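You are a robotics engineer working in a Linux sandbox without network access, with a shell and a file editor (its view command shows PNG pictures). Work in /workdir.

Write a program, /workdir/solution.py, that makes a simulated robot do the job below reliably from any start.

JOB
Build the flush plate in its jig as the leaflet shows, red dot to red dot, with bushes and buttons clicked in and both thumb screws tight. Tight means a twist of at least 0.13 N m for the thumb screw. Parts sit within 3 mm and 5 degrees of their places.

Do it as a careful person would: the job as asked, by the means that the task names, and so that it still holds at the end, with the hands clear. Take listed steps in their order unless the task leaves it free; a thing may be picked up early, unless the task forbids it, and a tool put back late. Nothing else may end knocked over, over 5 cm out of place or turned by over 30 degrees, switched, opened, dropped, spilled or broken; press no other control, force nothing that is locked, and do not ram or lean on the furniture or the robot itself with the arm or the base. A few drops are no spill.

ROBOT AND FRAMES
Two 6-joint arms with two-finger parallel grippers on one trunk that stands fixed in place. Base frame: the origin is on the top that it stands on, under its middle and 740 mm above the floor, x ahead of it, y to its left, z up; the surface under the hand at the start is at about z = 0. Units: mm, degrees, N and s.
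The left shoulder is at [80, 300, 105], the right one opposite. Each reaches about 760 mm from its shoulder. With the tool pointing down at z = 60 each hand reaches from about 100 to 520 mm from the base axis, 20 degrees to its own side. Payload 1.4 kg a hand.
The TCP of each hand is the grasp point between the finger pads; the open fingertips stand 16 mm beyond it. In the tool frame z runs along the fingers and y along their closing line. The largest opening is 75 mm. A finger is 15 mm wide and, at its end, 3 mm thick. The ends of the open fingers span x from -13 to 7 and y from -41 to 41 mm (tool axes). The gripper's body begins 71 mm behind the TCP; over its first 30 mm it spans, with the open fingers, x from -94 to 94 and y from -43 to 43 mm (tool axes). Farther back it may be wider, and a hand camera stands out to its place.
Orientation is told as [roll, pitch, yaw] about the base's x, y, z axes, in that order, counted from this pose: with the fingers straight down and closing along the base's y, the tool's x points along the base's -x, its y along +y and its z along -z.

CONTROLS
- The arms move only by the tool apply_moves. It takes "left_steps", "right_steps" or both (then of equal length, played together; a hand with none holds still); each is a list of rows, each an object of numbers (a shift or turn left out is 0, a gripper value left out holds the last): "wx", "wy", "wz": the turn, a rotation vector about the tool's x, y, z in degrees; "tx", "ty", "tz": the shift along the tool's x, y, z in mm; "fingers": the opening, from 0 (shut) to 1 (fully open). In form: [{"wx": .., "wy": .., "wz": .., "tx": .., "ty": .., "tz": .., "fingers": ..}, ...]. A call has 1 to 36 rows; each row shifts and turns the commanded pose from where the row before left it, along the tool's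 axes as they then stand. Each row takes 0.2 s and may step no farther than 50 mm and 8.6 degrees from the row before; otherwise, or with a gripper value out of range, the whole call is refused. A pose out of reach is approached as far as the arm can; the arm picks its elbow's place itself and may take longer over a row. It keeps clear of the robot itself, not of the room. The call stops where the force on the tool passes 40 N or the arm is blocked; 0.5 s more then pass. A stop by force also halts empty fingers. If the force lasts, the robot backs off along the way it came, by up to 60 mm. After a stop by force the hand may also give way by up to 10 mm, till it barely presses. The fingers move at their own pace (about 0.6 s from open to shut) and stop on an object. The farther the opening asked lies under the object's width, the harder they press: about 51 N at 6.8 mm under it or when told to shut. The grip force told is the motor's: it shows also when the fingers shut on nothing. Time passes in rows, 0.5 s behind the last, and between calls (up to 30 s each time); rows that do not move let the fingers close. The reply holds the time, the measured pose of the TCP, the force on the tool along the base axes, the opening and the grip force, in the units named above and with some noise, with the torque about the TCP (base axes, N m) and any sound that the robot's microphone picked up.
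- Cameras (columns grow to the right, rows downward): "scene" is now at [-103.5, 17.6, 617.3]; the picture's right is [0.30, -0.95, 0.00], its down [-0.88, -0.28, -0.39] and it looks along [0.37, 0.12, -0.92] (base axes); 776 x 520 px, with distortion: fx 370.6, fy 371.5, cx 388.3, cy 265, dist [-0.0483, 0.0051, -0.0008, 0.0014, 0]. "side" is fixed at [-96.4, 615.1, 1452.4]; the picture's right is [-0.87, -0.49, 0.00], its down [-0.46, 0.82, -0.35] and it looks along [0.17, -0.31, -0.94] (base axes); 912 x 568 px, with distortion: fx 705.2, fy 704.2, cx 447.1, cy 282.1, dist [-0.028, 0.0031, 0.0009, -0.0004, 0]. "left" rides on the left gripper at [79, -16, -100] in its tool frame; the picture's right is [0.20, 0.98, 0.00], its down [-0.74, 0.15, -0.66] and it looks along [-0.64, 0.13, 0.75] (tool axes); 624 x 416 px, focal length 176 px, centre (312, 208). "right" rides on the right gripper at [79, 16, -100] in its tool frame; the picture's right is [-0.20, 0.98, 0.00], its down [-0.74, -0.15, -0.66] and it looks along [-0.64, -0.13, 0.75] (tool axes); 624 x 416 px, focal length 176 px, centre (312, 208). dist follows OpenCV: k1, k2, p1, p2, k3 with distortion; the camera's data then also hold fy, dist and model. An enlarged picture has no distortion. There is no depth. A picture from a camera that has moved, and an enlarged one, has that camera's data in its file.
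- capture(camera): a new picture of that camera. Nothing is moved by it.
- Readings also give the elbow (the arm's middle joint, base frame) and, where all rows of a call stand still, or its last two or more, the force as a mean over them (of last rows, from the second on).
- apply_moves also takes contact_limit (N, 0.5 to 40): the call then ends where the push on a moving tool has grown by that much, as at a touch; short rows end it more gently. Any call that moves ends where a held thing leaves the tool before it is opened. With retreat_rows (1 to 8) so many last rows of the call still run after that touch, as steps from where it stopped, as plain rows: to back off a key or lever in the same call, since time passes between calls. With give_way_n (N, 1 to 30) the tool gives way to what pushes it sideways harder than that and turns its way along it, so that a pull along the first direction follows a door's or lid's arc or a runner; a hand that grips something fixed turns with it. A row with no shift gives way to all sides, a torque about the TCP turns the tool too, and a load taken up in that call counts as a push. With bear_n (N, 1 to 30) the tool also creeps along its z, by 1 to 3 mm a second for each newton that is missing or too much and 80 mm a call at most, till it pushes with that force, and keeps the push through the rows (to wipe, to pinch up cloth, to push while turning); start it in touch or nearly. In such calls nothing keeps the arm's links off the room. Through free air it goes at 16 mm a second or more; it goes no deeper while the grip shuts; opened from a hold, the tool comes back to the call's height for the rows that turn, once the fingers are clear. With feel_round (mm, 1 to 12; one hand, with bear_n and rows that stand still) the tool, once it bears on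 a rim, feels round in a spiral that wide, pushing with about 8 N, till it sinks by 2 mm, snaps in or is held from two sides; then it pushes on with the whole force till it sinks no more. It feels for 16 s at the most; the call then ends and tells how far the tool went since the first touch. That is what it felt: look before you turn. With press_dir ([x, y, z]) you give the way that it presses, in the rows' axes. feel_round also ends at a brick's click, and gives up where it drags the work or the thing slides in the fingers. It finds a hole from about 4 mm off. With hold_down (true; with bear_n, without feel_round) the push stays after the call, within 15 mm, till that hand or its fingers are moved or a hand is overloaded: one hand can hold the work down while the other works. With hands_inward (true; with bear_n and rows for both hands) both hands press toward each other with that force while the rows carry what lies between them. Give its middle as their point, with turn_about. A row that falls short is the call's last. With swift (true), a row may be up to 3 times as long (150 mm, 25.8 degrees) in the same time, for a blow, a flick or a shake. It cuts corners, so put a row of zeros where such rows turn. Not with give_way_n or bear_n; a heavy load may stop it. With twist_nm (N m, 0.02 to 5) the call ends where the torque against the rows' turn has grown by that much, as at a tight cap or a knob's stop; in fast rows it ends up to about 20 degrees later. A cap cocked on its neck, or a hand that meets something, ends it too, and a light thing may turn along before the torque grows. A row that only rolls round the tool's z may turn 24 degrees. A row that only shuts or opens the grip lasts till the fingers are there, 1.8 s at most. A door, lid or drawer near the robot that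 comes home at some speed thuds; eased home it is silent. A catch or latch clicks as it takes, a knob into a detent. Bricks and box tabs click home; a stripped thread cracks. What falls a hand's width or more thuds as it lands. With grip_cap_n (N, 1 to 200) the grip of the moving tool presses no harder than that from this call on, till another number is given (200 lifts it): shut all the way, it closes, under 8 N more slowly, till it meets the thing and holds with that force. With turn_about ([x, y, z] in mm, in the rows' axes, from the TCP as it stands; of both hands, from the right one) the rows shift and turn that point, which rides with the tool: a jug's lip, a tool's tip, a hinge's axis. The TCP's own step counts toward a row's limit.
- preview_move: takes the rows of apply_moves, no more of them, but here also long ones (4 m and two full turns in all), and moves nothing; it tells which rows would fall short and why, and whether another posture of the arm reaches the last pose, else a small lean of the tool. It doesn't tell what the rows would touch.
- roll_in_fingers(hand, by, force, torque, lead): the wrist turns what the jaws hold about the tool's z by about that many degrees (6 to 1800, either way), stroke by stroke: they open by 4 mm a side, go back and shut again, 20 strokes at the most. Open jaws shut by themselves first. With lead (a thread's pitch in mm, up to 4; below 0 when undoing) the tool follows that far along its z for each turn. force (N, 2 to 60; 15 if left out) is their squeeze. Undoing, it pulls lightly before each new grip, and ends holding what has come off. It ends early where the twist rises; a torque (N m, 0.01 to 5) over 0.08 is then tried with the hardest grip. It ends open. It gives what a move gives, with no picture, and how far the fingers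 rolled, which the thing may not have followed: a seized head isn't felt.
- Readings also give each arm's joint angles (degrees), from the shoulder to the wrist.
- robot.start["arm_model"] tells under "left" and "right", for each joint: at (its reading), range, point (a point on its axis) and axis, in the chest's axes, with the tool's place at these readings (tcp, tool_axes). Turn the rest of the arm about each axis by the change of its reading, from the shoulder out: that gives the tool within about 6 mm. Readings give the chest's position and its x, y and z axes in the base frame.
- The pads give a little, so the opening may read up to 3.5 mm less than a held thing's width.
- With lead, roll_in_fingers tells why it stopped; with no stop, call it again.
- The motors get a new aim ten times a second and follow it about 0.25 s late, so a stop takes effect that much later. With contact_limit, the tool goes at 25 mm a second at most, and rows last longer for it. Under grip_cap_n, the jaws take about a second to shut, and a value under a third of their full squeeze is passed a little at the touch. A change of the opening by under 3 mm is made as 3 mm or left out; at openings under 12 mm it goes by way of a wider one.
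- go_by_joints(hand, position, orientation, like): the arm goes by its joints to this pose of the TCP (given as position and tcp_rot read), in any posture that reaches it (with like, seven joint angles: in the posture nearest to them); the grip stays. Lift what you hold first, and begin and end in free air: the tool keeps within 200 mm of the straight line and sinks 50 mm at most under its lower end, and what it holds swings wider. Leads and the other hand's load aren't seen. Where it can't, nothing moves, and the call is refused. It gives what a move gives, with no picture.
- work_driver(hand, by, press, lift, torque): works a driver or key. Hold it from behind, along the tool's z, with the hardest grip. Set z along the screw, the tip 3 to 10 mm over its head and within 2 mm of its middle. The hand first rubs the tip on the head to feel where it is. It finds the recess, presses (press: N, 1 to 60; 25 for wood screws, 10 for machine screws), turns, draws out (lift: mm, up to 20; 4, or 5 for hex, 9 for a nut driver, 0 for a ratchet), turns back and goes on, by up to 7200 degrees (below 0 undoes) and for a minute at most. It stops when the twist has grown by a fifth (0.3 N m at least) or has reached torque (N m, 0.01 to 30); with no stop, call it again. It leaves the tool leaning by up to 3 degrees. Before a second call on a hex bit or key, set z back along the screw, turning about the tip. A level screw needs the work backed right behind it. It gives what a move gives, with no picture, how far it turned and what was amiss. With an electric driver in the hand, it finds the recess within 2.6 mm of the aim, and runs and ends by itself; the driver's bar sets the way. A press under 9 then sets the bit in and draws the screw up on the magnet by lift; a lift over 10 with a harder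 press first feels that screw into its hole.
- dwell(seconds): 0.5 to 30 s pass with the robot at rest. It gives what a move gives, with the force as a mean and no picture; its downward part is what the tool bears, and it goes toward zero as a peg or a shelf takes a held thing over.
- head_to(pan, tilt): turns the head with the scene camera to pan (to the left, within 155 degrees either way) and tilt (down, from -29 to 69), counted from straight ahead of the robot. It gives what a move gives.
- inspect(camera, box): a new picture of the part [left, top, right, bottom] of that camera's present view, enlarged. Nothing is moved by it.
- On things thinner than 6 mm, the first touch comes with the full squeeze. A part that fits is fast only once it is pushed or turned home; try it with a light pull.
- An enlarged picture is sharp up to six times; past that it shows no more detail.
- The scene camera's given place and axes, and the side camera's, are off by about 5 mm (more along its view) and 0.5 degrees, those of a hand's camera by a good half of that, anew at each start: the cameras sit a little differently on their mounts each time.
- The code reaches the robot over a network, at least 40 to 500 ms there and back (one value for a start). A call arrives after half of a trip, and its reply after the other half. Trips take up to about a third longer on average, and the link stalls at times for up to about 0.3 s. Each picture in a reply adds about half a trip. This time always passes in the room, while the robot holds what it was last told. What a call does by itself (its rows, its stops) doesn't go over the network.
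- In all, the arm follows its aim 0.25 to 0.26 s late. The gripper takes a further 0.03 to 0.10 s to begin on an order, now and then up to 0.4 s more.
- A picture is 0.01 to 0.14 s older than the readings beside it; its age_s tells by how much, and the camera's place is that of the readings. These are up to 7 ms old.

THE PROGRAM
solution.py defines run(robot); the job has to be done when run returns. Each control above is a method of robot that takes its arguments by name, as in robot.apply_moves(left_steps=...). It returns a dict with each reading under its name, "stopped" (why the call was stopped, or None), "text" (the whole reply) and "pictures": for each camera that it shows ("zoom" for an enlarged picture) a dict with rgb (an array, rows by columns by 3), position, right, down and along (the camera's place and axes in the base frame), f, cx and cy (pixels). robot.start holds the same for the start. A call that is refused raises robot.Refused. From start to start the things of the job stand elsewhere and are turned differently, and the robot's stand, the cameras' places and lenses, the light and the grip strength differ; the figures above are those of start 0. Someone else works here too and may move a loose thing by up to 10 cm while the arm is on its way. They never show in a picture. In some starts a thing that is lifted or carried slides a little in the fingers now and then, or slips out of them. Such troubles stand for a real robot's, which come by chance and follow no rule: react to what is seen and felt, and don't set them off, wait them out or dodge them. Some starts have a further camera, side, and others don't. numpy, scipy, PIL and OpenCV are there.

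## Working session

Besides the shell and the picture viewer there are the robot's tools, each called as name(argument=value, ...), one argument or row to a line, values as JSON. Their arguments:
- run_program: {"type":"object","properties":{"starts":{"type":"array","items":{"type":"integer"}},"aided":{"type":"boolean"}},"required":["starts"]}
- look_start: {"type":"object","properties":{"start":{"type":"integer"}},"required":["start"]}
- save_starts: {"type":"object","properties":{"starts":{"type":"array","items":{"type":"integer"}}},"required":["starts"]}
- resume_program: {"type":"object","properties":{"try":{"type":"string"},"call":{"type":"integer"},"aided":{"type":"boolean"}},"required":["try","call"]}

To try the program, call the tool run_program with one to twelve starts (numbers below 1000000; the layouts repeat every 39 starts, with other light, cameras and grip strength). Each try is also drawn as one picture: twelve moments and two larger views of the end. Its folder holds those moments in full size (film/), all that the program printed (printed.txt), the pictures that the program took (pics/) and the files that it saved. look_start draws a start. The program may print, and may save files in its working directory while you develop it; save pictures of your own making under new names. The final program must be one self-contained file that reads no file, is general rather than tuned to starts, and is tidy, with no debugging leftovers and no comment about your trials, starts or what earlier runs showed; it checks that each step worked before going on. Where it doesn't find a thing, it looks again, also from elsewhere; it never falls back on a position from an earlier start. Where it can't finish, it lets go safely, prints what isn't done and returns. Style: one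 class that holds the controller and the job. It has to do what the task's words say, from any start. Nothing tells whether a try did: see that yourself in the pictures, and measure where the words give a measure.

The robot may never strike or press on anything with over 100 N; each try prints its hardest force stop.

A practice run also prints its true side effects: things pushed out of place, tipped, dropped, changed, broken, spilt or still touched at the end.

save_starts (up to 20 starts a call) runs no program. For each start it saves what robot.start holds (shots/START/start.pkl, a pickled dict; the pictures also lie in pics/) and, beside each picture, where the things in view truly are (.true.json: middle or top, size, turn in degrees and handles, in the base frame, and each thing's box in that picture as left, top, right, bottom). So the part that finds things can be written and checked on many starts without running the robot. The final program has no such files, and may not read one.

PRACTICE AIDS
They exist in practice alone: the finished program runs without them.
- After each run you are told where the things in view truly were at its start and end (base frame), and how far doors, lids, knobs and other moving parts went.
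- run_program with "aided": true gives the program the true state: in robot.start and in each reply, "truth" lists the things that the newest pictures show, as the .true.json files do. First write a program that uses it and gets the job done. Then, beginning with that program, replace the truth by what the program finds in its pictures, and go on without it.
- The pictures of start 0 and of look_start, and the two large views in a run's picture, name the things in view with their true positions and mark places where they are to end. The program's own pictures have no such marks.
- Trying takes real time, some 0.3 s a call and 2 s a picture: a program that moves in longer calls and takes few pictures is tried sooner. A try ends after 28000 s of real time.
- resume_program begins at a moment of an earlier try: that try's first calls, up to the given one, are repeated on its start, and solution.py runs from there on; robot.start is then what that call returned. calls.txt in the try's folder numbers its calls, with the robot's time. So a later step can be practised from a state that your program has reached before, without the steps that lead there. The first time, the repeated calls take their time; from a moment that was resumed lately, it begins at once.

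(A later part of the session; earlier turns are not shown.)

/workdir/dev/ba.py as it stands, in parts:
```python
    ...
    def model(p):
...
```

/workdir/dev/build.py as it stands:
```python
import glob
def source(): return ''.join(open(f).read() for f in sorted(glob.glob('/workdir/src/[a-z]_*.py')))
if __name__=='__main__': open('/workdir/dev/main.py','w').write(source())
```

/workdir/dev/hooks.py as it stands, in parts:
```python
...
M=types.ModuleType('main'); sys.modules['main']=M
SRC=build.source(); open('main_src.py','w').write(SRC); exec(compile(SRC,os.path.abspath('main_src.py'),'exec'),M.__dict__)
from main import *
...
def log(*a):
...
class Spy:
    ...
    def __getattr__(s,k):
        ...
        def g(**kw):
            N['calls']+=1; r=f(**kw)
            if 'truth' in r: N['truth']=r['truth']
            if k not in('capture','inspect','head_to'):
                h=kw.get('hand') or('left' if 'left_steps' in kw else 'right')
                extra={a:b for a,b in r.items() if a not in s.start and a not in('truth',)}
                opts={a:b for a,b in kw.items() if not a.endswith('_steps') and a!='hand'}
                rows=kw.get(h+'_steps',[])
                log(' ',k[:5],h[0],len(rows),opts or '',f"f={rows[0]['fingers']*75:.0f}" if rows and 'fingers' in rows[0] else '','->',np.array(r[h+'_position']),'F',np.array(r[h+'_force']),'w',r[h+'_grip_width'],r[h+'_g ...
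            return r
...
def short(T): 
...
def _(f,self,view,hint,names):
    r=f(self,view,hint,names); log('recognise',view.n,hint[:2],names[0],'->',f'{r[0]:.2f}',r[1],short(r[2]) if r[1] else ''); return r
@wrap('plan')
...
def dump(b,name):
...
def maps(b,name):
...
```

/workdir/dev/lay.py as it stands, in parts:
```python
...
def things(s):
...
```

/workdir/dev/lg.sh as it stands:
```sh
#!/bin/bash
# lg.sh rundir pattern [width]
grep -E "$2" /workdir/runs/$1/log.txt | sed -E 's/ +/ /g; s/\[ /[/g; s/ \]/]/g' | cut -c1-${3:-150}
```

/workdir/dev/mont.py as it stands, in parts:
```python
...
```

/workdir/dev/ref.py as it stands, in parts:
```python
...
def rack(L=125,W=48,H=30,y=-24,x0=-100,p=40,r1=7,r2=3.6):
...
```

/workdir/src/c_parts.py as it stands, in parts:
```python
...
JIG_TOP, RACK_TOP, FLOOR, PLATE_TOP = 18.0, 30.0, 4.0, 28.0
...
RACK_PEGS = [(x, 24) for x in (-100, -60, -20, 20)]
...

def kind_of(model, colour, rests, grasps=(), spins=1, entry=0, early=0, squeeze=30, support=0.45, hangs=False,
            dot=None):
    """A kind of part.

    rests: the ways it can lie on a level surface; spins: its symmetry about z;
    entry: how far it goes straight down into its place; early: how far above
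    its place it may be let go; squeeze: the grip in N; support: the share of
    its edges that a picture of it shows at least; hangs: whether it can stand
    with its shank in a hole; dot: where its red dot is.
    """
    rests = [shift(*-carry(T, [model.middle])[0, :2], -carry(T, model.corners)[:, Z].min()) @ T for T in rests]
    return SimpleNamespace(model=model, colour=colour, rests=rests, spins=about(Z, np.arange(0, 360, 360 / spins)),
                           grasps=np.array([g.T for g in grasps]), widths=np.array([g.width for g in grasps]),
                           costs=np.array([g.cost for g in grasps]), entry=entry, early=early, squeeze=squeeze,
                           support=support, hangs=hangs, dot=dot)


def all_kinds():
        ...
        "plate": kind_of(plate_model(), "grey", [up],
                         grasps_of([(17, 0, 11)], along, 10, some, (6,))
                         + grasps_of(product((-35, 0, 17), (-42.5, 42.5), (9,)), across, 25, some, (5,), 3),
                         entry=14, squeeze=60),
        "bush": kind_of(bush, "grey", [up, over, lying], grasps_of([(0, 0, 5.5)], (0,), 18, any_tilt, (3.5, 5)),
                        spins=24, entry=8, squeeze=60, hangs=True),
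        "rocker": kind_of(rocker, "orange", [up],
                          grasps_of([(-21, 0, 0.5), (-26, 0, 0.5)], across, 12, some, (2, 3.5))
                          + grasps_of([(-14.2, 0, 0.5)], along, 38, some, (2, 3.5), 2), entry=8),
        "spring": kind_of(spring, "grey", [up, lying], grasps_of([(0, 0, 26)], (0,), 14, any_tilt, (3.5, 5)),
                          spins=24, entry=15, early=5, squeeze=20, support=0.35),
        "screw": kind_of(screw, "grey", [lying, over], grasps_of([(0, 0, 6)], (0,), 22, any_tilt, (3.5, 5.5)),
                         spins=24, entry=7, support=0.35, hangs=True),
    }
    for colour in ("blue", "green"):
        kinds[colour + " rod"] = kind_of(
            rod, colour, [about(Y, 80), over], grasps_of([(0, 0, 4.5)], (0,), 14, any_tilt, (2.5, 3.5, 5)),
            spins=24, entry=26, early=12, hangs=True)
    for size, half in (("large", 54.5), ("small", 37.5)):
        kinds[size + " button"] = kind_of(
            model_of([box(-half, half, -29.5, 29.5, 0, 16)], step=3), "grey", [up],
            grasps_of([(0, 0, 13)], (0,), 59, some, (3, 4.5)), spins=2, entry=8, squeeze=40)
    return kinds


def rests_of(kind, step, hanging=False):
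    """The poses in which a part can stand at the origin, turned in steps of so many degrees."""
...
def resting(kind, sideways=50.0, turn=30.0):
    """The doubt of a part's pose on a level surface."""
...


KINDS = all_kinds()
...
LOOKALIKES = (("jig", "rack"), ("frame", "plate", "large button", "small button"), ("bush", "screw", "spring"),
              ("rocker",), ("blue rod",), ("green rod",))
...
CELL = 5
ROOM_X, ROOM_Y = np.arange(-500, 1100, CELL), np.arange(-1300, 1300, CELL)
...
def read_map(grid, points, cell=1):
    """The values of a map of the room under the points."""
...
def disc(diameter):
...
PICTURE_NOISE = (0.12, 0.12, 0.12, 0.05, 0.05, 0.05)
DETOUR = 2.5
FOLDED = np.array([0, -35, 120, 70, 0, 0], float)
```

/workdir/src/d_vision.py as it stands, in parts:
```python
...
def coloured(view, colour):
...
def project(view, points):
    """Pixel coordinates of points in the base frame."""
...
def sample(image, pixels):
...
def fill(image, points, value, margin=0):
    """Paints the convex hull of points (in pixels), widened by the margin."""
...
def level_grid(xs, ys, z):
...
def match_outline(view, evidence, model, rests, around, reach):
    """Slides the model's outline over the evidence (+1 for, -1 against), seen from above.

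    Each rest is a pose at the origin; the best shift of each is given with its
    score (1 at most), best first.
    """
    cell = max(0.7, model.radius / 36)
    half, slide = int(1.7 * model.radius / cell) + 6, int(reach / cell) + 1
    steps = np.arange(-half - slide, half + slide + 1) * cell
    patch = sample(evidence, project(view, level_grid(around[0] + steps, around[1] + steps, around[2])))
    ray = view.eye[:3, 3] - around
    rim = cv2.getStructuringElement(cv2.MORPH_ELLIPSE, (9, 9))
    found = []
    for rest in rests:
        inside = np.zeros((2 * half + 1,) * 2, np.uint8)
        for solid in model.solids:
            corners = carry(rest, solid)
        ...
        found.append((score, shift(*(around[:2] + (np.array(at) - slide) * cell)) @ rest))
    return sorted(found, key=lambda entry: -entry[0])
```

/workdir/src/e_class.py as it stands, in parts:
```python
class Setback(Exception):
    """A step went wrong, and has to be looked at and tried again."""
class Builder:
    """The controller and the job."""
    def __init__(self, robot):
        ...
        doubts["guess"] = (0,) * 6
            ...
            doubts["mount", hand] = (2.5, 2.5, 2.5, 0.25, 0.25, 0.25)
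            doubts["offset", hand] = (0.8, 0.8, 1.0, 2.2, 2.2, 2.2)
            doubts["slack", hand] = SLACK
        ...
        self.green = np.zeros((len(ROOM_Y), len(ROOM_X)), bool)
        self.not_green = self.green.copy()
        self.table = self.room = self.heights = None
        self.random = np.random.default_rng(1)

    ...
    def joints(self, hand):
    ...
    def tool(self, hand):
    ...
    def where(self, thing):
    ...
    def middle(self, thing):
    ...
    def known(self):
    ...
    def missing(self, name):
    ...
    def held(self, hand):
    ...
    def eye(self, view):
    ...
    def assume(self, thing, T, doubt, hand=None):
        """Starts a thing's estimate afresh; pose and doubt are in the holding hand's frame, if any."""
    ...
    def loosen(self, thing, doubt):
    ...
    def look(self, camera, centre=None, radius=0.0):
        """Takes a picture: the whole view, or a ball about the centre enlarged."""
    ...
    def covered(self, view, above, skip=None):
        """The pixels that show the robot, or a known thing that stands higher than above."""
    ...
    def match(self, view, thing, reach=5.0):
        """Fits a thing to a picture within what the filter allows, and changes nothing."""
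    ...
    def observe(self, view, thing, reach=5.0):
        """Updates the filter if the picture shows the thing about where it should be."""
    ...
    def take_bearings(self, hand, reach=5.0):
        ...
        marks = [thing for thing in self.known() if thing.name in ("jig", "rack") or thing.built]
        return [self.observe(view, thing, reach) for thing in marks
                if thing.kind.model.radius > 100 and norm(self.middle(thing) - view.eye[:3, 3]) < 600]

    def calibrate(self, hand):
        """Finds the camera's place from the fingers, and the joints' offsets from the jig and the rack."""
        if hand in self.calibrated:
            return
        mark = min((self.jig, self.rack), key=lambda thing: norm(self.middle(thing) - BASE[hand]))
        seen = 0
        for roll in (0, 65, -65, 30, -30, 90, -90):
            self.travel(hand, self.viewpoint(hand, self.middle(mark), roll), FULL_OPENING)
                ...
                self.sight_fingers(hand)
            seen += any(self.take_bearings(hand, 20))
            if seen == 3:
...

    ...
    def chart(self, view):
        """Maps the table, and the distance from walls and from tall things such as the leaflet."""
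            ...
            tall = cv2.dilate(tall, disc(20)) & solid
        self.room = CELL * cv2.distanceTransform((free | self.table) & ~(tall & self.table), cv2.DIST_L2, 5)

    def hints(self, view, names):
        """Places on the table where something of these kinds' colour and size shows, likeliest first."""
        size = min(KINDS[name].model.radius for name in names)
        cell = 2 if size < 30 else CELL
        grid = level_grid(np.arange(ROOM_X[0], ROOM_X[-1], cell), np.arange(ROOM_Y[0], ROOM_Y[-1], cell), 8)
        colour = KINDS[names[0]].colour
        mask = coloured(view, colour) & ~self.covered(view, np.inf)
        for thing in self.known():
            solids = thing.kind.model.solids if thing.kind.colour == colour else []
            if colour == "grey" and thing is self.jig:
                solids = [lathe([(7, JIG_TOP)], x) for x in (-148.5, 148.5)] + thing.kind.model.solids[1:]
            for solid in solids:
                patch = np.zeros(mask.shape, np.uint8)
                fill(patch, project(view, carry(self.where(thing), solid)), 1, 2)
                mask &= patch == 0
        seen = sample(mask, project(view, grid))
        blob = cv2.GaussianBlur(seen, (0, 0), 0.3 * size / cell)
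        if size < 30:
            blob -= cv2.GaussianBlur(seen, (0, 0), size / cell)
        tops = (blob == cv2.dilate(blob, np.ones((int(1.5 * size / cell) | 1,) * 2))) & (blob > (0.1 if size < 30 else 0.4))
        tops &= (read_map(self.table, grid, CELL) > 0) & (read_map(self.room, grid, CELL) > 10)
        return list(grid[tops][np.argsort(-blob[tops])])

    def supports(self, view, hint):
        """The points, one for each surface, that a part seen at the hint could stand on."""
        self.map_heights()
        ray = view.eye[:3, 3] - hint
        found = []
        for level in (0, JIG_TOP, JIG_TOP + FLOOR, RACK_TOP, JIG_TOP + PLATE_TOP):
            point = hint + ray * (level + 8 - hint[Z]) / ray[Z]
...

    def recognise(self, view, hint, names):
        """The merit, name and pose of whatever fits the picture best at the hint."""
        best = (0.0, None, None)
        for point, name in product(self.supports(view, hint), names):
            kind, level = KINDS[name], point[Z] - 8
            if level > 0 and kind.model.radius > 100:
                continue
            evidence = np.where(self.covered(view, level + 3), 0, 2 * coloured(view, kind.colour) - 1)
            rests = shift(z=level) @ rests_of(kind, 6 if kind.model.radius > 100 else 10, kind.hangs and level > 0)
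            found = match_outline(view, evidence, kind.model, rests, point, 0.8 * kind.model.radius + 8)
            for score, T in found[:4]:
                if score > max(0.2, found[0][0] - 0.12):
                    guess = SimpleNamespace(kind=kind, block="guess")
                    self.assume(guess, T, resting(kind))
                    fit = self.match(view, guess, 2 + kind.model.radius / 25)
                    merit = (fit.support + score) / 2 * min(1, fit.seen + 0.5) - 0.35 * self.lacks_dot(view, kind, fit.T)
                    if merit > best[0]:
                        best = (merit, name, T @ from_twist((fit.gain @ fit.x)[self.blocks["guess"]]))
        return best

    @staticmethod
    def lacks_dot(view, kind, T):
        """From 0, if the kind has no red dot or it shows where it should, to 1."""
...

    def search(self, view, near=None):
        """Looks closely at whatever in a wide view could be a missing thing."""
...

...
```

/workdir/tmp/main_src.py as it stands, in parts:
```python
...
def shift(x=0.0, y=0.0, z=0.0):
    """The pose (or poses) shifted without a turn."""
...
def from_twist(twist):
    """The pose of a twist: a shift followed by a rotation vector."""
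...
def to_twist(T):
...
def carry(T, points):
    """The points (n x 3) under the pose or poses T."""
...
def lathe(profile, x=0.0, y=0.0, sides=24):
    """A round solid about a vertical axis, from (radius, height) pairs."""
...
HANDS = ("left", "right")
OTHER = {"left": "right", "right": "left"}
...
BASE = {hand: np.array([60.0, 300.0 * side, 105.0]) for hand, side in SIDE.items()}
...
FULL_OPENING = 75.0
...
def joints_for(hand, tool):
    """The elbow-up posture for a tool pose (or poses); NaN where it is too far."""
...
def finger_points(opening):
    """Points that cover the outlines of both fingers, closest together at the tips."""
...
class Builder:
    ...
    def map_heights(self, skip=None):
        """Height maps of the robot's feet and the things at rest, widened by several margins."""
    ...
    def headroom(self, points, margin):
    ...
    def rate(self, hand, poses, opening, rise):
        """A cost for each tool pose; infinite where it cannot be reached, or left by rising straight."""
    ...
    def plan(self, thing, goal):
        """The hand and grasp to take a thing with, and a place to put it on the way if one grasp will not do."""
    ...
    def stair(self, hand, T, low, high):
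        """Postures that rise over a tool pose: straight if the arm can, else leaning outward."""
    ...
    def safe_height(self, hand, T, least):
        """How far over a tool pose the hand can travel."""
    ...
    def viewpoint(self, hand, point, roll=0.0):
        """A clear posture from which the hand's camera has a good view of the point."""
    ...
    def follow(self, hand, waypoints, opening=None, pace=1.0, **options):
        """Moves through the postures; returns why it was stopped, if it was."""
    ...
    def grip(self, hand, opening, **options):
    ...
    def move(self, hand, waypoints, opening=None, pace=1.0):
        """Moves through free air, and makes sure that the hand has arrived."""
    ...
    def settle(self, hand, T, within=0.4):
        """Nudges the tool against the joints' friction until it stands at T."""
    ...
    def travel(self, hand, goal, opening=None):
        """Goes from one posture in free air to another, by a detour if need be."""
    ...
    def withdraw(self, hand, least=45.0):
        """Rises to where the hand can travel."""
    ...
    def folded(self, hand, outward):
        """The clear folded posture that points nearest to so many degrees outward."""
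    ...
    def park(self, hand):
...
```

```bash
cd /workdir; for s in 6 0 2 22; do echo "== $s"; dev/lg.sh 012_start$s 'recognise.* bush ->' 120 | awk '$0 ~ /-> 0\.[4-9]/'; python - <<EOF
import sys; sys.path.insert(0,'dev')
from lay import things
print([(t['name'][:7],[round(x) for x in t['centre']]) for t in things($s) if t['name'] in('thumbscrew','guide bush')])
EOF
done
```

```text
== 6
[6 1.4] recognise 6 [432. -406.] bush -> 0.54 screw [416.1 -398.8 11.] tilt 91.6 yaw -17.5
[7 1.4] recognise 7 [460. 152.] bush -> 0.86 bush [454. 150.9 8.] tilt 0.5 yaw 0.2
[8 1.4] recognise 8 [478. -226.] bush -> 0.85 bush [471.7 -222.2 8.] tilt 0.4 yaw -1.2
[9 1.4] recognise 9 [330. -98.] bush -> 0.52 bush [327.4 -100. 9.1] tilt 88.9 yaw 28.8
[13 1.4] recognise 13 [136. 464.] bush -> 0.48 spring [140. 462.3 7.1] tilt 89.8 yaw 126.1
[14 1.4] recognise 14 [408. 354.] bush -> 0.42 spring [405.6 360.2 7.] tilt 89.6 yaw -25.5
[23 14.9] recognise 23 [324. -100.] bush -> 0.52 bush [319.6 -100.7 9.1] tilt 90.1 yaw 30.1
[27 14.9] recognise 27 [400. 356.] bush -> 0.43 spring [398.1 360.1 7.] tilt 89.1 yaw -26.2
[28 14.9] recognise 28 [562. -50.] bush -> 0.53 spring [561.7 -41.8 7.1] tilt 89.1 yaw -88.5
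[29 14.9] recognise 29 [566. -126.] bush -> 0.53 spring [565.6 -127.4 7.] tilt 89.7 yaw -88.3
[30 14.9] recognise 30 [566. -108.] bush -> 0.54 spring [563.3 -74.2 7.] tilt 89.8 yaw -87.5
[34 24.4] recognise 34 [322. -98.] bush -> 0.53 screw [323.2 -98.7 11.] tilt 88.1 yaw 178.9
[('guide b', [444, 148, 9]), ('guide b', [461, -223, 9])]
== 0
[7 1.5] recognise 7 [230. -340.] bush -> 0.57 screw [226. -327.7 11.] tilt 89.9 yaw -86.4
[8 1.5] recognise 8 [378. -214.] bush -> 0.86 bush [373. -212. 8.] tilt 0.8 yaw 0.2
[9 1.5] recognise 9 [192. -268.] bush -> 0.58 screw [184.5 -257.3 11.] tilt 92.9 yaw -59.0
[10 1.5] recognise 10 [442. 280.] bush -> 0.86 bush [436. 277. 7.9] tilt 0.7 yaw -4.1
[('guide b', [422, 271, 9]), ('guide b', [356, -215, 9])]
== 2
[8 1.8] recognise 8 [354. -512.] bush -> 0.45 bush [354.2 -512.4 9.] tilt 91.5 yaw 44.2
[9 1.8] recognise 9 [326. -686.] bush -> 0.69 spring [309.8 -659.2 7.] tilt 89.9 yaw -58.5
[10 1.8] recognise 10 [324. -638.] bush -> 0.76 spring [311.3 -619.2 -0.1] tilt 2.4 yaw 7.1
[11 1.8] recognise 11 [324. -596.] bush -> 0.76 spring [310.9 -576.3 -0.] tilt 2.0 yaw 9.2
[12 1.8] recognise 12 [424. -812.] bush -> 0.52 bush [409.3 -797.2 9.] tilt 92.4 yaw -58.2
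[13 1.8] recognise 13 [112. -786.] bush -> 0.56 spring [109.2 -759.5 7.] tilt 88.5 yaw -76.5
[14 1.8] recognise 14 [386. -254.] bush -> 0.55 spring [342.5 -239.4 37.] tilt 91.1 yaw 88.3
[15 1.8] recognise 15 [388. -476.] bush -> 0.50 spring [377.4 -460.3 7.] tilt 90.4 yaw -89.6
[16 1.8] recognise 16 [386. -178.] bush -> 0.45 spring [376.5 -197.9 7.] tilt 90.8 yaw 89.4
[29 18.6] recognise 29 [388. -182.] bush -> 0.49 spring [377.8 -164.2 7.] tilt 90.6 yaw -89.7
[32 28.3] recognise 32 [352. -506.] bush -> 0.47 bush [337.3 -488.2 27.] tilt 90.6 yaw 2.3
[33 28.3] recognise 33 [402. 372.] bush -> 0.44 spring [393.1 379. 7.] tilt 90.0 yaw -0.4
[34 28.3] recognise 34 [770. 256.] bush -> 0.40 spring [780.9 242.4 7.] tilt 90.5 yaw 89.5
[35 28.3] recognise 35 [552. -170.] bush -> 0.52 bush [558.2 -174.2 9.] tilt 93.2 yaw 83.2
[36 28.3] recognise 36 [18. -962.] bush -> 0.53 spring [15.9 -951.9 7.] tilt 88.5 yaw -60.4
[37 28.3] recognise 37 [550. -194.] bush -> 0.40 spring [551.7 -180.6 7.] tilt 90.5 yaw -90.3
[38 28.3] recognise 38 [108. -852.] bush -> 0.55 spring [109.3 -849.3 -0.] tilt 3.4 yaw 21.2
[39 28.3] recognise 39 [384. -488.] bush -> 0.40 spring [330.4 -487.1 25.] tilt 89.0 yaw 0.4
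[('guide b', [405, -785, 9])]
== 22
[7 1.6] recognise 7 [296. -40.] bush -> 0.86 bush [292. -39.2 8.] tilt 0.4 yaw -3.7
[8 1.6] recognise 8 [298. 12.] bush -> 0.55 screw [296.4 14.8 11.1] tilt 91.6 yaw -126.7
[9 1.6] recognise 9 [260. 244.] bush -> 0.84 bush [255.2 241.5 8.] tilt 0.7 yaw 2.3
[10 1.6] recognise 10 [546. -368.] bush -> 0.44 spring [534.7 -384.4 7.] tilt 90.0 yaw 45.3
[11 1.6] recognise 11 [274. 96.] bush -> 0.57 bush [255.8 88.7 39.] tilt 94.2 yaw 67.1
[12 1.6] recognise 12 [-48. -348.] bush -> 0.40 spring [-62.4 -327.8 7.] tilt 89.8 yaw -45.1
[13 1.6] recognise 13 [620. 288.] bush -> 0.46 spring [615.9 295.6 7.] tilt 88.5 yaw -28.2
[14 1.6] recognise 14 [-98. -294.] bush -> 0.40 spring [-107.7 -282.3 7.] tilt 89.8 yaw -45.1
[15 1.6] recognise 15 [4. -396.] bush -> 0.53 bush [7.8 -393.6 9.] tilt 89.9 yaw -167.1
[22 17.3] recognise 22 [268. 100.] bush -> 0.59 bush [247.5 96.8 39.1] tilt 96.5 yaw 55.2
[24 17.3] recognise 24 [388. 392.] bush -> 0.40 spring [388.7 389.1 6.9] tilt 91.1 yaw 3.9
[25 17.3] recognise 25 [1076. 452.] bush -> 0.40 spring [1077.6 452.5 7.] tilt 89.7 yaw 36.6
[27 17.3] recognise 27 [730. 284.] bush -> 0.42 spring [704.4 250. 7.] tilt 88.7 yaw 64.2
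[28 17.3] recognise 28 [470. -130.] bush -> 0.43 spring [469. -133.6 7.] tilt 89.4 yaw 50.5
[29 17.3] recognise 29 [534. -66.] bush -> 0.48 spring [539.3 -59.1 7.] tilt 89.7 yaw 45.1
[30 17.3] recognise 30 [458. 410.] bush -> 0.42 spring [435.7 391.7 6.9] tilt 90.5 yaw 3.2
[33 27.7] recognise 33 [546. -346.] bush -> 0.44 spring [539.5 -360.5 7.] tilt 90.0 yaw 44.7
[34 27.7] recognise 34 [266. 100.] bush -> 0.62 screw [246.5 93.9 29.9] tilt 3.4 yaw -26.9
[('guide b', [282, -32, 9]), ('guide b', [246, 247, 9])]
```

```bash
cd /workdir; ls runs/012_start6/pics | grep png | head -40 | tr '\n' ' '; python dev/mont.py a 4 0.5 runs/012_start6/pics/{006,009,034}_zoom.png runs/012_start0/pics/{007,009}_zoom.png runs/012_start2/pics/{008,012,032,010}_zoom.png runs/012_start22/pics/{008,011,034}_zoom.png
```

```text
000_left.png 000_right.png 000_scene.png 000_side.png 002_scene.png 003_zoom.png 004_zoom.png 005_zoom.png 006_zoom.png 007_zoom.png 008_zoom.png 010_zoom.png 011_zoom.png 012_zoom.png 013_zoom.png 014_zoom.png 015_zoom.png 016_zoom.png 017_zoom.png 018_zoom.png 020_zoom.png 021_zoom.png 023_scene.png 024_zoom.png 025_zoom.png 026_zoom.png 027_zoom.png 028_zoom.png 029_zoom.png 030_zoom.png 031_zoom.png 033_zoom.png 034_zoom.png 036_scene.png 037_zoom.png 042_scene.png 043_zoom.png 044_zoom.png 046_scene.png 048_scene.png missing runs/012_start6/pics/009_zoom.png
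missing runs/012_start0/pics/009_zoom.png
missing runs/012_start2/pics/008_zoom.png
missing runs/012_start22/pics/008_zoom.png
missing runs/012_start22/pics/034_zoom.png[ WARN:0@0.019] global loadsave.cpp:275 findDecoder imread_('runs/012_start6/pics/009_zoom.png'): can't open/read file: check file path/integrity
[ WARN:0@0.042] global loadsave.cpp:275 findDecoder imread_('runs/012_start0/pics/009_zoom.png'): can't open/read file: check file path/integrity
[ WARN:0@0.042] global loadsave.cpp:275 findDecoder imread_('runs/012_start2/pics/008_zoom.png'): can't open/read file: check file path/integrity
[ WARN:0@0.076] global loadsave.cpp:275 findDecoder imread_('runs/012_start22/pics/008_zoom.png'): can't open/read file: check file path/integrity
[ WARN:0@0.087] global loadsave.cpp:275 findDecoder imread_('runs/012_start22/pics/034_zoom.png'): can't open/read file: check file path/integrity
```

View /workdir/v/a.png

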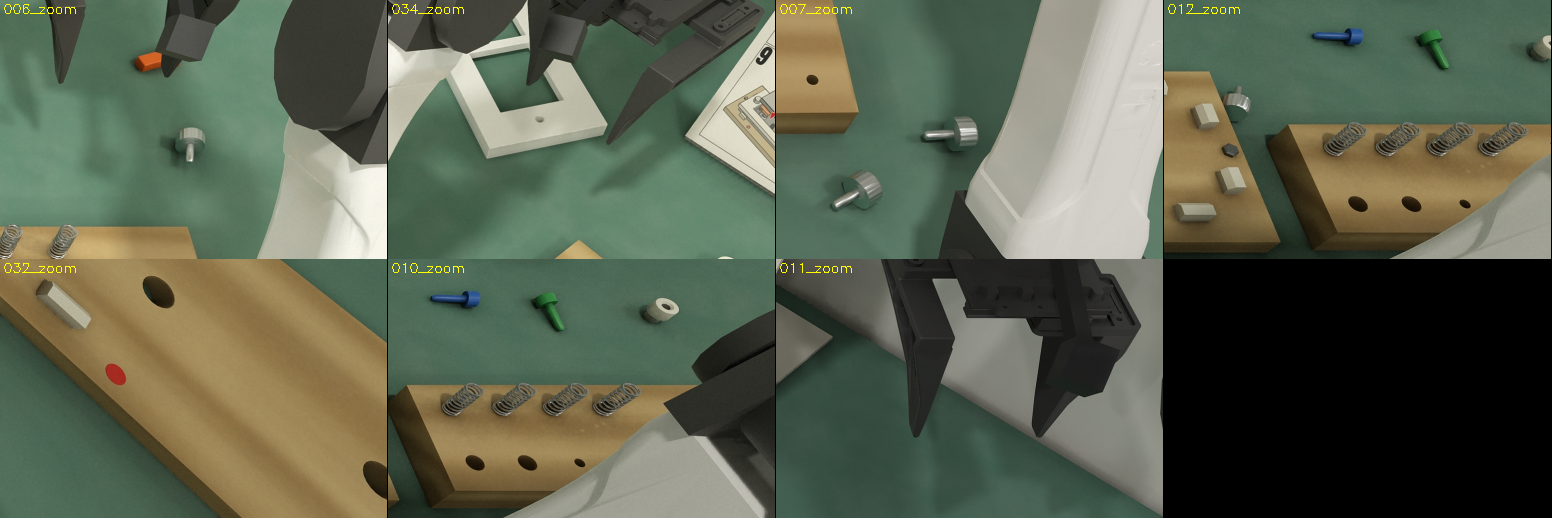

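```bash
cd /workdir; python - <<'EOF'
import re
def sub(f,a,b,n=1):
    s=open(f).read(); assert s.count(a)>=1,(f,a); open(f,'w').write(s.replace(a,b) if n==0 else s.replace(a,b,n))
e='src/e_class.py'; c='src/c_parts.py'
sub(e,'doubts["offset", hand] = (0.8, 0.8, 1.0, 2.2, 2.2, 2.2)','doubts["offset", hand] = (1.8, 1.5, 1.5, 2.2, 2.2, 3.0)')
sub(e,'''        self.room = CELL * cv2.distanceTransform((free | self.table) & ~(tall & self.table), cv2.DIST_L2, 5)
''','''        free = (free | self.table) & ~(tall & cv2.erode(self.table, disc(70)))
        self.room = CELL * cv2.distanceTransform(free, cv2.DIST_L2, 5)
''')
sub(e,'''        self.not_green = self.green.copy()
''','''        self.not_green = self.green.copy()
        self.searched = np.zeros(self.green.shape, np.float32)
''')
# hints
s=open(e).read()
a=s.index('    def hints('); b=s.index('    def supports(')
s=s[:a]+'''    def hints(self, view, names):
        """Places on the table where something of these kinds' colour and size shows, likeliest first."""
        size, colour = min(KINDS[name].model.radius for name in names), KINDS[names[0]].colour
        cell = 2 if size < 30 else CELL
        grid = level_grid(np.arange(ROOM_X[0], ROOM_X[-1], cell), np.arange(ROOM_Y[0], ROOM_Y[-1], cell), 8)
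        explained = np.uint8(self.covered(view, np.inf))
        for thing in self.known():
            solids = thing.kind.model.solids if thing.kind.colour == colour else []
            if colour == "grey" and thing is self.jig:
                solids = [lathe([(7, JIG_TOP)], x) for x in (-148.5, 148.5)] + thing.kind.model.solids[1:]
            for solid in solids:
                fill(explained, project(view, carry(self.where(thing), solid)), 1, 3)
        seen = sample(coloured(view, colour) & (explained == 0), project(view, grid))
        if size < 30:
            _, labels, stats, _ = cv2.connectedComponentsWithStats(np.uint8(seen > 0.5))
            large = np.uint8((stats[labels, 2:4].max(-1) * cell > 75) & (labels > 0))
            seen[cv2.dilate(large, np.ones((5, 5))) > 0] = 0
        blob = cv2.GaussianBlur(seen, (0, 0), 0.3 * size / cell)
        tops = blob == cv2.dilate(blob, np.ones((int(1.5 * size / cell) | 1,) * 2))
        tops &= (blob > (0.2 if size < 30 else 0.4)) & self.in_range(view, grid)
        tops &= (read_map(cv2.erode(self.table, disc(30)), grid, CELL) > 0) & (read_map(self.room, grid, CELL) > 15)
        return list(grid[tops][np.argsort(-blob[tops])])

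    @staticmethod
    def in_range(view, points):
        """Which points a camera sees steeply enough."""
        return norm(points[..., :2] - view.eye[:2, 3], axis=-1) < 1.8 * view.eye[Z, 3]

'''+s[b:]
a=s.index('    def recognise('); b=s.index('    @staticmethod\n    def lacks_dot')
s=s[:a]+'''    def recognise(self, view, hint, names):
        """The name and pose of whatever fits the picture best at the hint, if anything fits."""
        best, found = 0.0, (None, None)
        for point, name in product(self.supports(view, hint), names):
            kind, level = KINDS[name], point[Z] - 8
            if level > 0 and kind.model.radius > 100:
                continue
            evidence = np.where(self.covered(view, level + 3), 0, 2 * coloured(view, kind.colour) - 1)
            rests = shift(z=level) @ rests_of(kind, 6 if kind.model.radius > 100 else 10, kind.hangs and level > 0)
            for score, T in match_outline(view, evidence, kind.model, rests, point, 0.8 * kind.model.radius + 8):
                guess = SimpleNamespace(kind=kind, block="guess")
                self.assume(guess, T, resting(kind))
                fit = self.match(view, guess, 2 + kind.model.radius / 25)
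                merit = (fit.support + score) / 2 * min(1, fit.seen + 0.5) - 0.35 * self.lacks_dot(view, kind, fit.T)
                if merit - kind.merit > best:
                    best, found = merit - kind.merit, (name, T @ from_twist((fit.gain @ fit.x)[self.blocks["guess"]]))
        return found

'''+s[b:]
a=s.index('    def search(')
s=s[:a]+'''    def search(self, view, groups=LOOKALIKES):
        """Looks closely at whatever in a wide view could be a missing thing."""
        for names in groups:
            size, tried = max(KINDS[name].model.radius for name in names), []
            while any(map(self.missing, names)) and len(tried) < 8:
                view.eye = self.eye(view)
                hints = [hint for hint in self.hints(view, names) if all(norm(hint - old) > 15 for old in tried)]
                if not hints:
                    break
                tried.append(hints[0])
                close = self.look(view.camera, hints[0], 1.5 * size + 10) if size < 100 else view
                name, T = self.recognise(close, hints[0], names)
                if self.missing(name):
                    thing = self.missing(name)[0]
                    self.assume(thing, T, resting(thing.kind))
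                    if size >= 100:
                        close = self.look(view.camera, self.middle(thing), thing.kind.model.radius + 10)
                    if not self.observe(close, thing):
                        thing.T = None
                    elif thing is self.rack:
                        for spring, (x, y) in zip(self.missing("spring"), RACK_PEGS):
                            self.assume(spring, thing.T @ shift(x, y, RACK_TOP), resting(spring.kind, 6, 0.1))
        grid = level_grid(ROOM_X, ROOM_Y, 0)
        self.searched += sample(~self.covered(view, 0), project(view, grid)) * self.in_range(view, grid)

    def scan(self, groups=LOOKALIKES):
        """Searches with the head's camera."""
        for pan in (0, 50, -50):
            self.reply = self.robot.head_to(pan=pan, tilt=58)
            view = self.look("scene")
            self.chart(view)
            for mark in (self.jig, self.rack):
                if mark.T is not None:
                    self.observe(view, mark)
            self.search(view, groups)

    def explore(self):
        """Searches with a hand's camera where the table has been searched least."""
        self.map_heights()
        grid = level_grid(ROOM_X, ROOM_Y, 0)
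        distances = np.array([norm(grid[..., :2] - BASE[hand][:2], axis=-1) for hand in HANDS])
        bare = (read_map(self.heights[10], grid) == 0) & (self.table > 0) & (self.room > 40) & (distances.min(0) < 700)
        spot = cv2.GaussianBlur(bare * np.exp(-2 * self.searched), (0, 0), 50 / CELL).argmax()
        hand, point = HANDS[distances.reshape(2, -1)[:, spot].argmin()], grid.reshape(-1, 3)[spot]
        self.searched[norm(grid - point, axis=-1) < 60] += 1
        self.make_ready(hand)
        self.travel(hand, self.viewpoint(hand, point), FULL_OPENING)
        self.search(self.take_bearings(hand))
'''
s=s.replace('''        return [self.observe(view, thing, reach) for thing in marks
                if thing.kind.model.radius > 100 and norm(self.middle(thing) - view.eye[:3, 3]) < 600]
''','''        view.marks = [self.observe(view, thing, reach) for thing in marks
                      if thing.kind.model.radius > 100 and norm(self.middle(thing) - view.eye[:3, 3]) < 600]
        return view
''').replace('seen += any(self.take_bearings(hand, 20))','seen += any(self.take_bearings(hand, 20).marks)')
s=s.replace('''    def calibrate(self, hand):
        """Finds the camera's place from the fingers, and the joints' offsets from the jig and the rack."""
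        if hand in self.calibrated:
            return
        mark = min((self.jig, self.rack), key=lambda thing: norm(self.middle(thing) - BASE[hand]))
''','''    def calibrate(self, hand):
        """Finds the camera's place from the fingers, and the joints' offsets from the jig and the rack."""
        marks = [thing for thing in (self.jig, self.rack) if thing.T is not None]
        if not marks:
            raise Setback("neither the jig nor the rack has been found")
        mark = min(marks, key=lambda thing: norm(self.middle(thing) - BASE[hand]))
''')
open(e,'w').write(s)
sub('src/d_vision.py','''    Each rest is a pose at the origin; the best shift of each is given with its
    score (1 at most), best first.''','''    Each rest is a pose at the origin; the best few are given, shifted to where
    they fit, with their scores (1 at most).''')
sub('src/d_vision.py','''    return sorted(found, key=lambda entry: -entry[0])''','''    found.sort(key=lambda entry: -entry[0])
    attitudes = {round(T[Z, Z]): (score, T) for score, T in found[:2:-1]}
    return [(score, T) for score, T in found[:3] + list(attitudes.values()) if score > max(0.2, found[0][0] - 0.15)]''')
sub(c,'''def kind_of(model, colour, rests, grasps=(), spins=1, entry=0, early=0, squeeze=30, support=0.45, hangs=False,
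            dot=None):''','''def kind_of(model, colour, rests, grasps=(), spins=1, entry=0, early=0, squeeze=30, support=0.45, merit=0.66,
            hangs=False, dot=None):''')
sub(c,'support=support, hangs','support=support, merit=merit, hangs')
sub(c,'spins=24, entry=7, support=0.35, hangs=True','spins=24, entry=7, support=0.35, merit=0.44, hangs=True')
sub(c,'along, 38, some, (2, 3.5), 2), entry=8)','along, 38, some, (2, 3.5), 2), entry=8, merit=0.55)')
sub(c,'spins=24, entry=26, early=12, hangs=True','spins=24, entry=26, early=12, merit=0.55, hangs=True')
sub('dev/hooks.py',"r=f(self,view,hint,names); log('recognise',view.n,hint[:2],names[0],'->',f'{r[0]:.2f}',r[1],short(r[2]) if r[1] else ''); return r",
 "N['merits']=[]; r=f(self,view,hint,names); log('recognise',view.n,hint[:2],names[0],'->',r[0],short(r[1]) if r[0] else '',' '.join(f'{n}:{m:.2f}({a:.2f},{z:.0f})' for m,n,a,z in sorted(N['merits'])[::-1][:3])); os.makedirs('o',exist_ok=True); cv2.imwrite(f'o/{view.n:04d}.jpg',view.im,[1,92]); return r")
sub('dev/hooks.py',"SRC=build.source();","SRC=build.source().replace('                if merit - kind.merit > best:','                NOTE(merit,name,score,T[2,2])\\n                if merit - kind.merit > best:'); M.NOTE=lambda *a:N['merits'].append(a);")
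sub('dev/hooks.py',"a not in('truth',)}","a not in('truth',) and 'joints allow' not in a}")
EOF
cat > src/g_job.py <<'EOF'
    # Handling

    def make_ready(self, hand):
        self.park(OTHER[hand])
        if hand not in self.calibrated:
            self.calibrate(hand)

    def hover(self, hand, T, least, opening=None):
        """Travels to a posture high enough over a tool pose; returns how high that is."""
        height = self.safe_height(hand, T, least)
        self.travel(hand, self.stair(hand, T, height, height)[0], opening)
        return height

    def lower(self, hand, T, high, low, opening=None, limit=12):
        """Goes straight down over a tool pose; returns whether something stopped it."""
        return self.follow(hand, self.stair(hand, T, high, low), opening, 0.3, contact_limit=limit)

    def sight(self, hand, thing, reach=4.0):
        """Looks closely at a thing; returns whether it is about where it was thought to be."""
        radius = thing.kind.model.radius
        return self.observe(self.look(hand, self.middle(thing), 1.2 * radius + 12), thing, reach)

    def confirm(self, hand, thing):
        """Makes sure of a thing's pose; if it has been moved, it is looked for around the hand."""
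        view = self.take_bearings(hand)
        if self.sight(hand, thing, 8):
            return True
        thing.T = None
        self.search(view)
        return False

    def take(self, thing, plan):
        """Picks a thing up; returns False if it turns out to lie otherwise than planned."""
        hand, planned = plan.hand, thing.T @ plan.grasp
        self.make_ready(hand)
        high = self.hover(hand, planned, 55, FULL_OPENING)
        if not self.confirm(hand, thing) or np.abs(to_twist(inv(planned) @ thing.T @ plan.grasp)).max() > 15:
            return False
        self.map_heights()
        openings = np.minimum(plan.width + np.array([24, 18, 14, 11, 8]), FULL_OPENING)
        opening = next((opening for opening in openings
                        if self.headroom(carry(thing.T @ plan.grasp, finger_points(opening)), 3) > 0), openings[-1])
        low = min(high, 5 - self.headroom(carry(thing.T @ plan.grasp, finger_points(0)), 3))
        self.move(hand, self.stair(hand, thing.T @ plan.grasp, high, low), opening, 0.6)
        if not self.sight(hand, thing):
            thing.T = None
            self.withdraw(hand)
            return False
        T = thing.T @ plan.grasp
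        self.settle(hand, shift(z=low) @ T, 0.8)
        self.lower(hand, T, low, 0.5)
        self.settle(hand, T, 0.6)
        self.grip(hand, 0, grip_cap_n=thing.kind.squeeze)
        if not -4.5 < self.opening(hand) - plan.width < 2:
            raise Setback(f"the fingers have not got hold of the {thing.name}")
        askew = to_twist(inv(self.tool(hand)) @ T) * (1, 0, 1, 0, 1, 0)
        self.assume(thing, from_twist(askew) @ inv(plan.grasp), IN_HAND, hand)
        T = self.tool(hand)
        self.move(hand, self.stair(hand, T, 0, self.safe_height(hand, T, plan.rise + 10)), pace=0.4)
        self.loosen(thing, SLIDE)
        if not self.sight(hand, thing):
            raise Setback(f"the {thing.name} does not sit in the fingers as it should")
        return True

    def bring(self, hand, base, place):
        """Brings the held thing just over its place on the base; returns the tool's pose for that place."""
        thing = self.held(hand)
        kind = thing.kind
        self.map_heights()
        earlies = np.repeat([0, kind.early / 2, kind.early], len(kind.spins))
        spins = np.tile(kind.spins, (3, 1, 1))
        poses = shift(z=earlies) @ base.T @ place @ spins @ inv(thing.T)
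        cost = self.rate(hand, poses, self.opening(hand) + 6, kind.entry + 4 - kind.early) + 0.08 * earlies
        cost += np.nan_to_num(np.abs(joints_for(hand, poses) - self.joints(hand)).max(-1)) / 300
        if cost.min() == np.inf:
            raise Setback(f"the {thing.name} cannot be put in as it is held")
        spin = spins[cost.argmin()]
        high = self.hover(hand, base.T @ place @ spin @ inv(thing.T), kind.entry + 25)
        self.loosen(thing, SLIDE)
        self.take_bearings(hand)
        for low in (kind.entry + 8, kind.entry + 2, kind.entry + 2):
            view = self.look(hand, (base.T @ place)[:3, 3] + (0, 0, kind.entry), 1.2 * kind.model.radius + 30)
            if not (self.observe(view, base, 3) and self.observe(view, thing, 3)):
                raise Setback(f"the {thing.name} or its place is not seen")
            T = base.T @ place @ spin @ inv(thing.T)
            if high > low:
                self.move(hand, self.stair(hand, T, high, low), pace=0.5)
            self.settle(hand, shift(z=low) @ T, 0.3)
            high = low
        return T, earlies[cost.argmin()]

    def release(self, hand, gap=4):
        thing = self.held(hand)
        T = self.where(thing)
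        self.grip(hand, self.opening(hand) + 2 + 2 * gap)
        self.assume(thing, T, (1, 1, 1, 2, 2, 2))

    # The job

    def lost(self):
        return [thing for thing in self.things if thing.T is None]

    def survey(self):
        """Finds the table and the things on it, with the arms first as they stand and then out of the way."""
        self.scan(LOOKALIKES[:2])
        for hand in HANDS:
            self.rest[hand] = self.folded(hand, 65)
            self.park(hand)
        self.scan()
        for _ in range(6):
            if self.lost():
                self.explore()
EOF
cat >> src/c_parts.py <<'EOF'
EOF
python - <<'EOF'
s=open('/workdir/src/c_parts.py').read()
s=s.replace("DETOUR = 2.5\n","IN_HAND = (0.7, 0.3, 0.7, 1.2, 1.5, 1.2)\nSLIDE = (0.3, 0.3, 0.3, 0.5, 0.5, 0.5)\nDETOUR = 2.5\n")
open('/workdir/src/c_parts.py','w').write(s)
EOF
cat > solution.py <<'EOF'
import os; os.environ['OPENBLAS_NUM_THREADS']='1'; os.environ['OMP_NUM_THREADS']='1'
import sys; sys.path.insert(0,'/workdir/dev')
from hooks import *
def run(robot):
    b=Builder(Spy(robot))
    try:
        b.survey()
        dump(b,'survey.pkl'); maps(b,'maps.png')
        for h in HANDS:
            b.make_ready(h); log(h,b.offset[h],to_twist(b.mount[h])); b.park(h)
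        dump(b,'cal.pkl')
    except Exception: print(traceback.format_exc()[-900:])
    print('missing',[t.name for t in b.things if t.T is None],'cpu',round(time.process_time()),'calls',N['calls'])
EOF
cd tmp; python -c "
import sys; sys.path.insert(0,'/workdir/dev')
from hooks import *"
```

```text
(no output)
```

run_program(
  starts=[0,2,6,22],
)

```text
start 0: the program ran to its end; ended at 91 s after 48 calls; force stops 0; side effects: none; picture: runs/013_start0/film.png
truly, at the start (base frame, mm): back frame middle [219.0, 504.0, 16.0], turned 118.0 degrees; face plate middle [494.0, 569.0, 7.0], turned 56.0 degrees; blue push rod middle [393.0, -145.0, 5.0], turned 85.0 degrees; rocker middle [54.0, -149.0, 5.0], turned -70.0 degrees; green push rod middle [213.0, -129.0, 21.0], turned 71.0 degrees; rocker middle [574.0, -177.0, 5.0], turned 170.0 degrees; spring middle [289.0, -40.0, 45.0], turned -90.0 degrees; spring middle [289.0, -80.0, 45.0], turned -90.0 degrees; spring middle [289.0, -120.0, 45.0], turned -90.0 degrees; spring middle [289.0, -160.0, 45.0], turned -90.0 degrees; guide bush middle [422.0, 271.0, 9.0], turned -48.0 degrees; thumb screw middle [169.0, -257.0, 11.0], turned 120.0 degrees; large button middle [467.0, 41.0, 8.0], turned -93.0 degrees; guide bush middle [356.0, -215.0, 9.0], turned 65.0 degrees; thumb screw middle [211.0, -327.0, 11.0], turned 93.0 degrees; small button middle [450.0, -74.0, 8.0], turned 94.0 degrees
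truly, at the end (base frame, mm): back frame middle [219.0, 504.0, 16.0], turned 118.0 degrees; face plate middle [494.0, 569.0, 7.0], turned 56.0 degrees; blue push rod middle [393.0, -145.0, 5.0], turned 85.0 degrees; rocker middle [54.0, -149.0, 5.0], turned -70.0 degrees; green push rod middle [213.0, -129.0, 21.0], turned 71.0 degrees; rocker middle [574.0, -177.0, 5.0], turned 170.0 degrees; spring middle [289.0, -40.0, 45.0], turned -90.0 degrees; spring middle [289.0, -80.0, 45.0], turned -90.0 degrees; spring middle [289.0, -120.0, 45.0], turned -90.0 degrees; spring middle [289.0, -160.0, 45.0], turned -90.0 degrees; guide bush middle [422.0, 271.0, 9.0], turned -48.0 degrees; thumb screw middle [169.0, -257.0, 11.0], turned 120.0 degrees; large button middle [467.0, 41.0, 8.0], turned -93.0 degrees; guide bush middle [356.0, -215.0, 9.0], turned 65.0 degrees; thumb screw middle [211.0, -327.0, 11.0], turned 93.0 degrees; small button middle [450.0, -74.0, 8.0], turned 94.0 degrees
missing [] cpu 32 calls 48

start 2: the program ran to its end; ended at 114 s after 80 calls; force stops 0; side effects: none; picture: runs/013_start2/film.png
truly, at the start (base frame, mm): back frame middle [197.0, 56.0, 16.0], turned -61.0 degrees; face plate middle [540.0, 4.0, 7.0], turned -4.0 degrees; blue push rod middle [423.0, -614.0, 5.0], turned -12.0 degrees; rocker middle [173.0, -773.0, 5.0], turned 22.0 degrees; green push rod middle [407.0, -695.0, 5.0], turned 98.0 degrees; rocker middle [170.0, -606.0, 5.0], turned 22.0 degrees; spring middle [289.0, -540.0, 45.0], turned -90.0 degrees; spring middle [289.0, -580.0, 45.0], turned -90.0 degrees; spring middle [289.0, -620.0, 45.0], turned -90.0 degrees; spring middle [289.0, -660.0, 45.0], turned -90.0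 degrees; thumb screw middle [350.0, -497.0, 11.0], turned -29.0 degrees; large button middle [39.0, -510.0, 8.0], turned 50.0 degrees; guide bush middle [405.0, -785.0, 9.0], turned -113.0 degrees; thumb screw middle [310.0, -796.0, 11.0], turned 6.0 degrees; small button middle [523.0, -704.0, 8.0], turned 173.0 degrees; parts board middle [265.0, -640.0, 20.0], turned -90.0 degrees
truly, at the end (base frame, mm): back frame middle [197.0, 56.0, 16.0], turned -61.0 degrees; face plate middle [540.0, 4.0, 7.0], turned -4.0 degrees; blue push rod middle [423.0, -614.0, 5.0], turned -12.0 degrees; rocker middle [173.0, -773.0, 5.0], turned 22.0 degrees; green push rod middle [407.0, -695.0, 5.0], turned 98.0 degrees; rocker middle [170.0, -606.0, 5.0], turned 22.0 degrees; spring middle [289.0, -540.0, 45.0], turned -90.0 degrees; spring middle [289.0, -580.0, 45.0], turned -90.0 degrees; spring middle [289.0, -620.0, 45.0], turned -90.0 degrees; spring middle [289.0, -660.0, 45.0], turned -90.0 degrees; guide bush middle [138.0, -345.0, 9.0], turned -171.0 degrees; thumb screw middle [350.0, -497.0, 11.0], turned -29.0 degrees; large button middle [39.0, -510.0, 8.0], turned 50.0 degrees; guide bush middle [405.0, -785.0, 9.0], turned -113.0 degrees; thumb screw middle [310.0, -796.0, 11.0], turned 6.0 degrees; small button middle [523.0, -704.0, 8.0], turned 173.0 degrees
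missing ['bush'] cpu 33 calls 80

start 6: the program ran to its end; ended at 110 s after 59 calls; force stops 0; side effects: none; picture: runs/013_start6/film.png
truly, at the start (base frame, mm): back frame middle [160.0, 498.0, 16.0], turned 126.0 degrees; face plate middle [503.0, 452.0, 7.0], turned -115.0 degrees; blue push rod middle [411.0, 18.0, 5.0], turned 102.0 degrees; rocker middle [127.0, -240.0, 5.0], turned -83.0 degrees; green push rod middle [105.0, -124.0, 5.0], turned -40.0 degrees; rocker middle [511.0, -401.0, 5.0], turned -71.0 degrees; spring middle [289.0, -140.0, 45.0], turned -90.0 degrees; spring middle [289.0, -180.0, 45.0], turned -90.0 degrees; spring middle [289.0, -220.0, 45.0], turned -90.0 degrees; spring middle [289.0, -260.0, 45.0], turned -90.0 degrees; guide bush middle [444.0, 148.0, 9.0], turned -119.0 degrees; thumb screw middle [404.0, -399.0, 11.0], turned 164.0 degrees; large button middle [488.0, 49.0, 8.0], turned -92.0 degrees; guide bush middle [461.0, -223.0, 9.0], turned -84.0 degrees; thumb screw middle [319.0, -100.0, 15.0], turned -81.0 degrees; small button middle [231.0, -460.0, 8.0], turned 44.0 degrees
truly, at the end (base frame, mm): back frame middle [160.0, 498.0, 16.0], turned 126.0 degrees; face plate middle [503.0, 452.0, 7.0], turned -115.0 degrees; blue push rod middle [411.0, 18.0, 5.0], turned 102.0 degrees; rocker middle [127.0, -240.0, 5.0], turned -83.0 degrees; green push rod middle [105.0, -124.0, 5.0], turned -40.0 degrees; rocker middle [511.0, -401.0, 5.0], turned -71.0 degrees; spring middle [289.0, -140.0, 45.0], turned -90.0 degrees; spring middle [289.0, -180.0, 45.0], turned -90.0 degrees; spring middle [289.0, -220.0, 45.0], turned -90.0 degrees; spring middle [289.0, -260.0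, 45.0], turned -90.0 degrees; guide bush middle [444.0, 148.0, 9.0], turned -119.0 degrees; thumb screw middle [404.0, -399.0, 11.0], turned 164.0 degrees; large button middle [488.0, 49.0, 8.0], turned -92.0 degrees; guide bush middle [461.0, -223.0, 9.0], turned -84.0 degrees; thumb screw middle [319.0, -100.0, 15.0], turned -81.0 degrees; small button middle [231.0, -460.0, 8.0], turned 44.0 degrees
missing ['small button'] cpu 39 calls 59

start 22: the program ran to its end; ended at 81 s after 44 calls; force stops 0; side effects: none; picture: runs/013_start22/film.png
truly, at the start (base frame, mm): back frame middle [425.0, 435.0, 16.0], turned 2.0 degrees; face plate middle [714.0, 393.0, 7.0], turned -117.0 degrees; blue push rod middle [36.0, -131.0, 5.0], turned 76.0 degrees; rocker middle [432.0, -49.0, 5.0], turned 83.0 degrees; green push rod middle [101.0, 52.0, 5.0], turned -165.0 degrees; rocker middle [169.0, 150.0, 5.0], turned -11.0 degrees; spring middle [247.0, 50.0, 45.0], turned -135.0 degrees; spring middle [218.0, 22.0, 45.0], turned -135.0 degrees; spring middle [190.0, -6.0, 45.0], turned -135.0 degrees; spring middle [162.0, -35.0, 45.0], turned -135.0 degrees; guide bush middle [282.0, -32.0, 9.0], turned 30.0 degrees; thumb screw middle [263.0, 102.0, 15.0], turned 105.0 degrees; large button middle [586.0, 119.0, 8.0], turned 36.0 degrees; guide bush middle [246.0, 247.0, 9.0], turned -140.0 degrees; thumb screw middle [288.0, 24.0, 11.0], turned 52.0 degrees; small button middle [162.0, -159.0, 8.0], turned 151.0 degrees
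truly, at the end (base frame, mm): back frame middle [425.0, 435.0, 16.0], turned 2.0 degrees; face plate middle [714.0, 393.0, 7.0], turned -117.0 degrees; blue push rod middle [36.0, -131.0, 5.0], turned 76.0 degrees; rocker middle [432.0, -49.0, 5.0], turned 83.0 degrees; green push rod middle [101.0, 52.0, 5.0], turned -165.0 degrees; rocker middle [169.0, 150.0, 5.0], turned -11.0 degrees; spring middle [247.0, 50.0, 45.0], turned -135.0 degrees; spring middle [218.0, 22.0, 45.0], turned -135.0 degrees; spring middle [190.0, -6.0, 45.0], turned -135.0 degrees; spring middle [162.0, -35.0, 45.0], turned -135.0 degrees; guide bush middle [282.0, -32.0, 9.0], turned 30.0 degrees; thumb screw middle [263.0, 102.0, 15.0], turned 105.0 degrees; large button middle [586.0, 119.0, 8.0], turned 36.0 degrees; guide bush middle [246.0, 247.0, 9.0], turned -140.0 degrees; thumb screw middle [288.0, 24.0, 11.0], turned 52.0 degrees; small button middle [162.0, -159.0, 8.0], turned 151.0 degrees
missing [] cpu 19 calls 44
```

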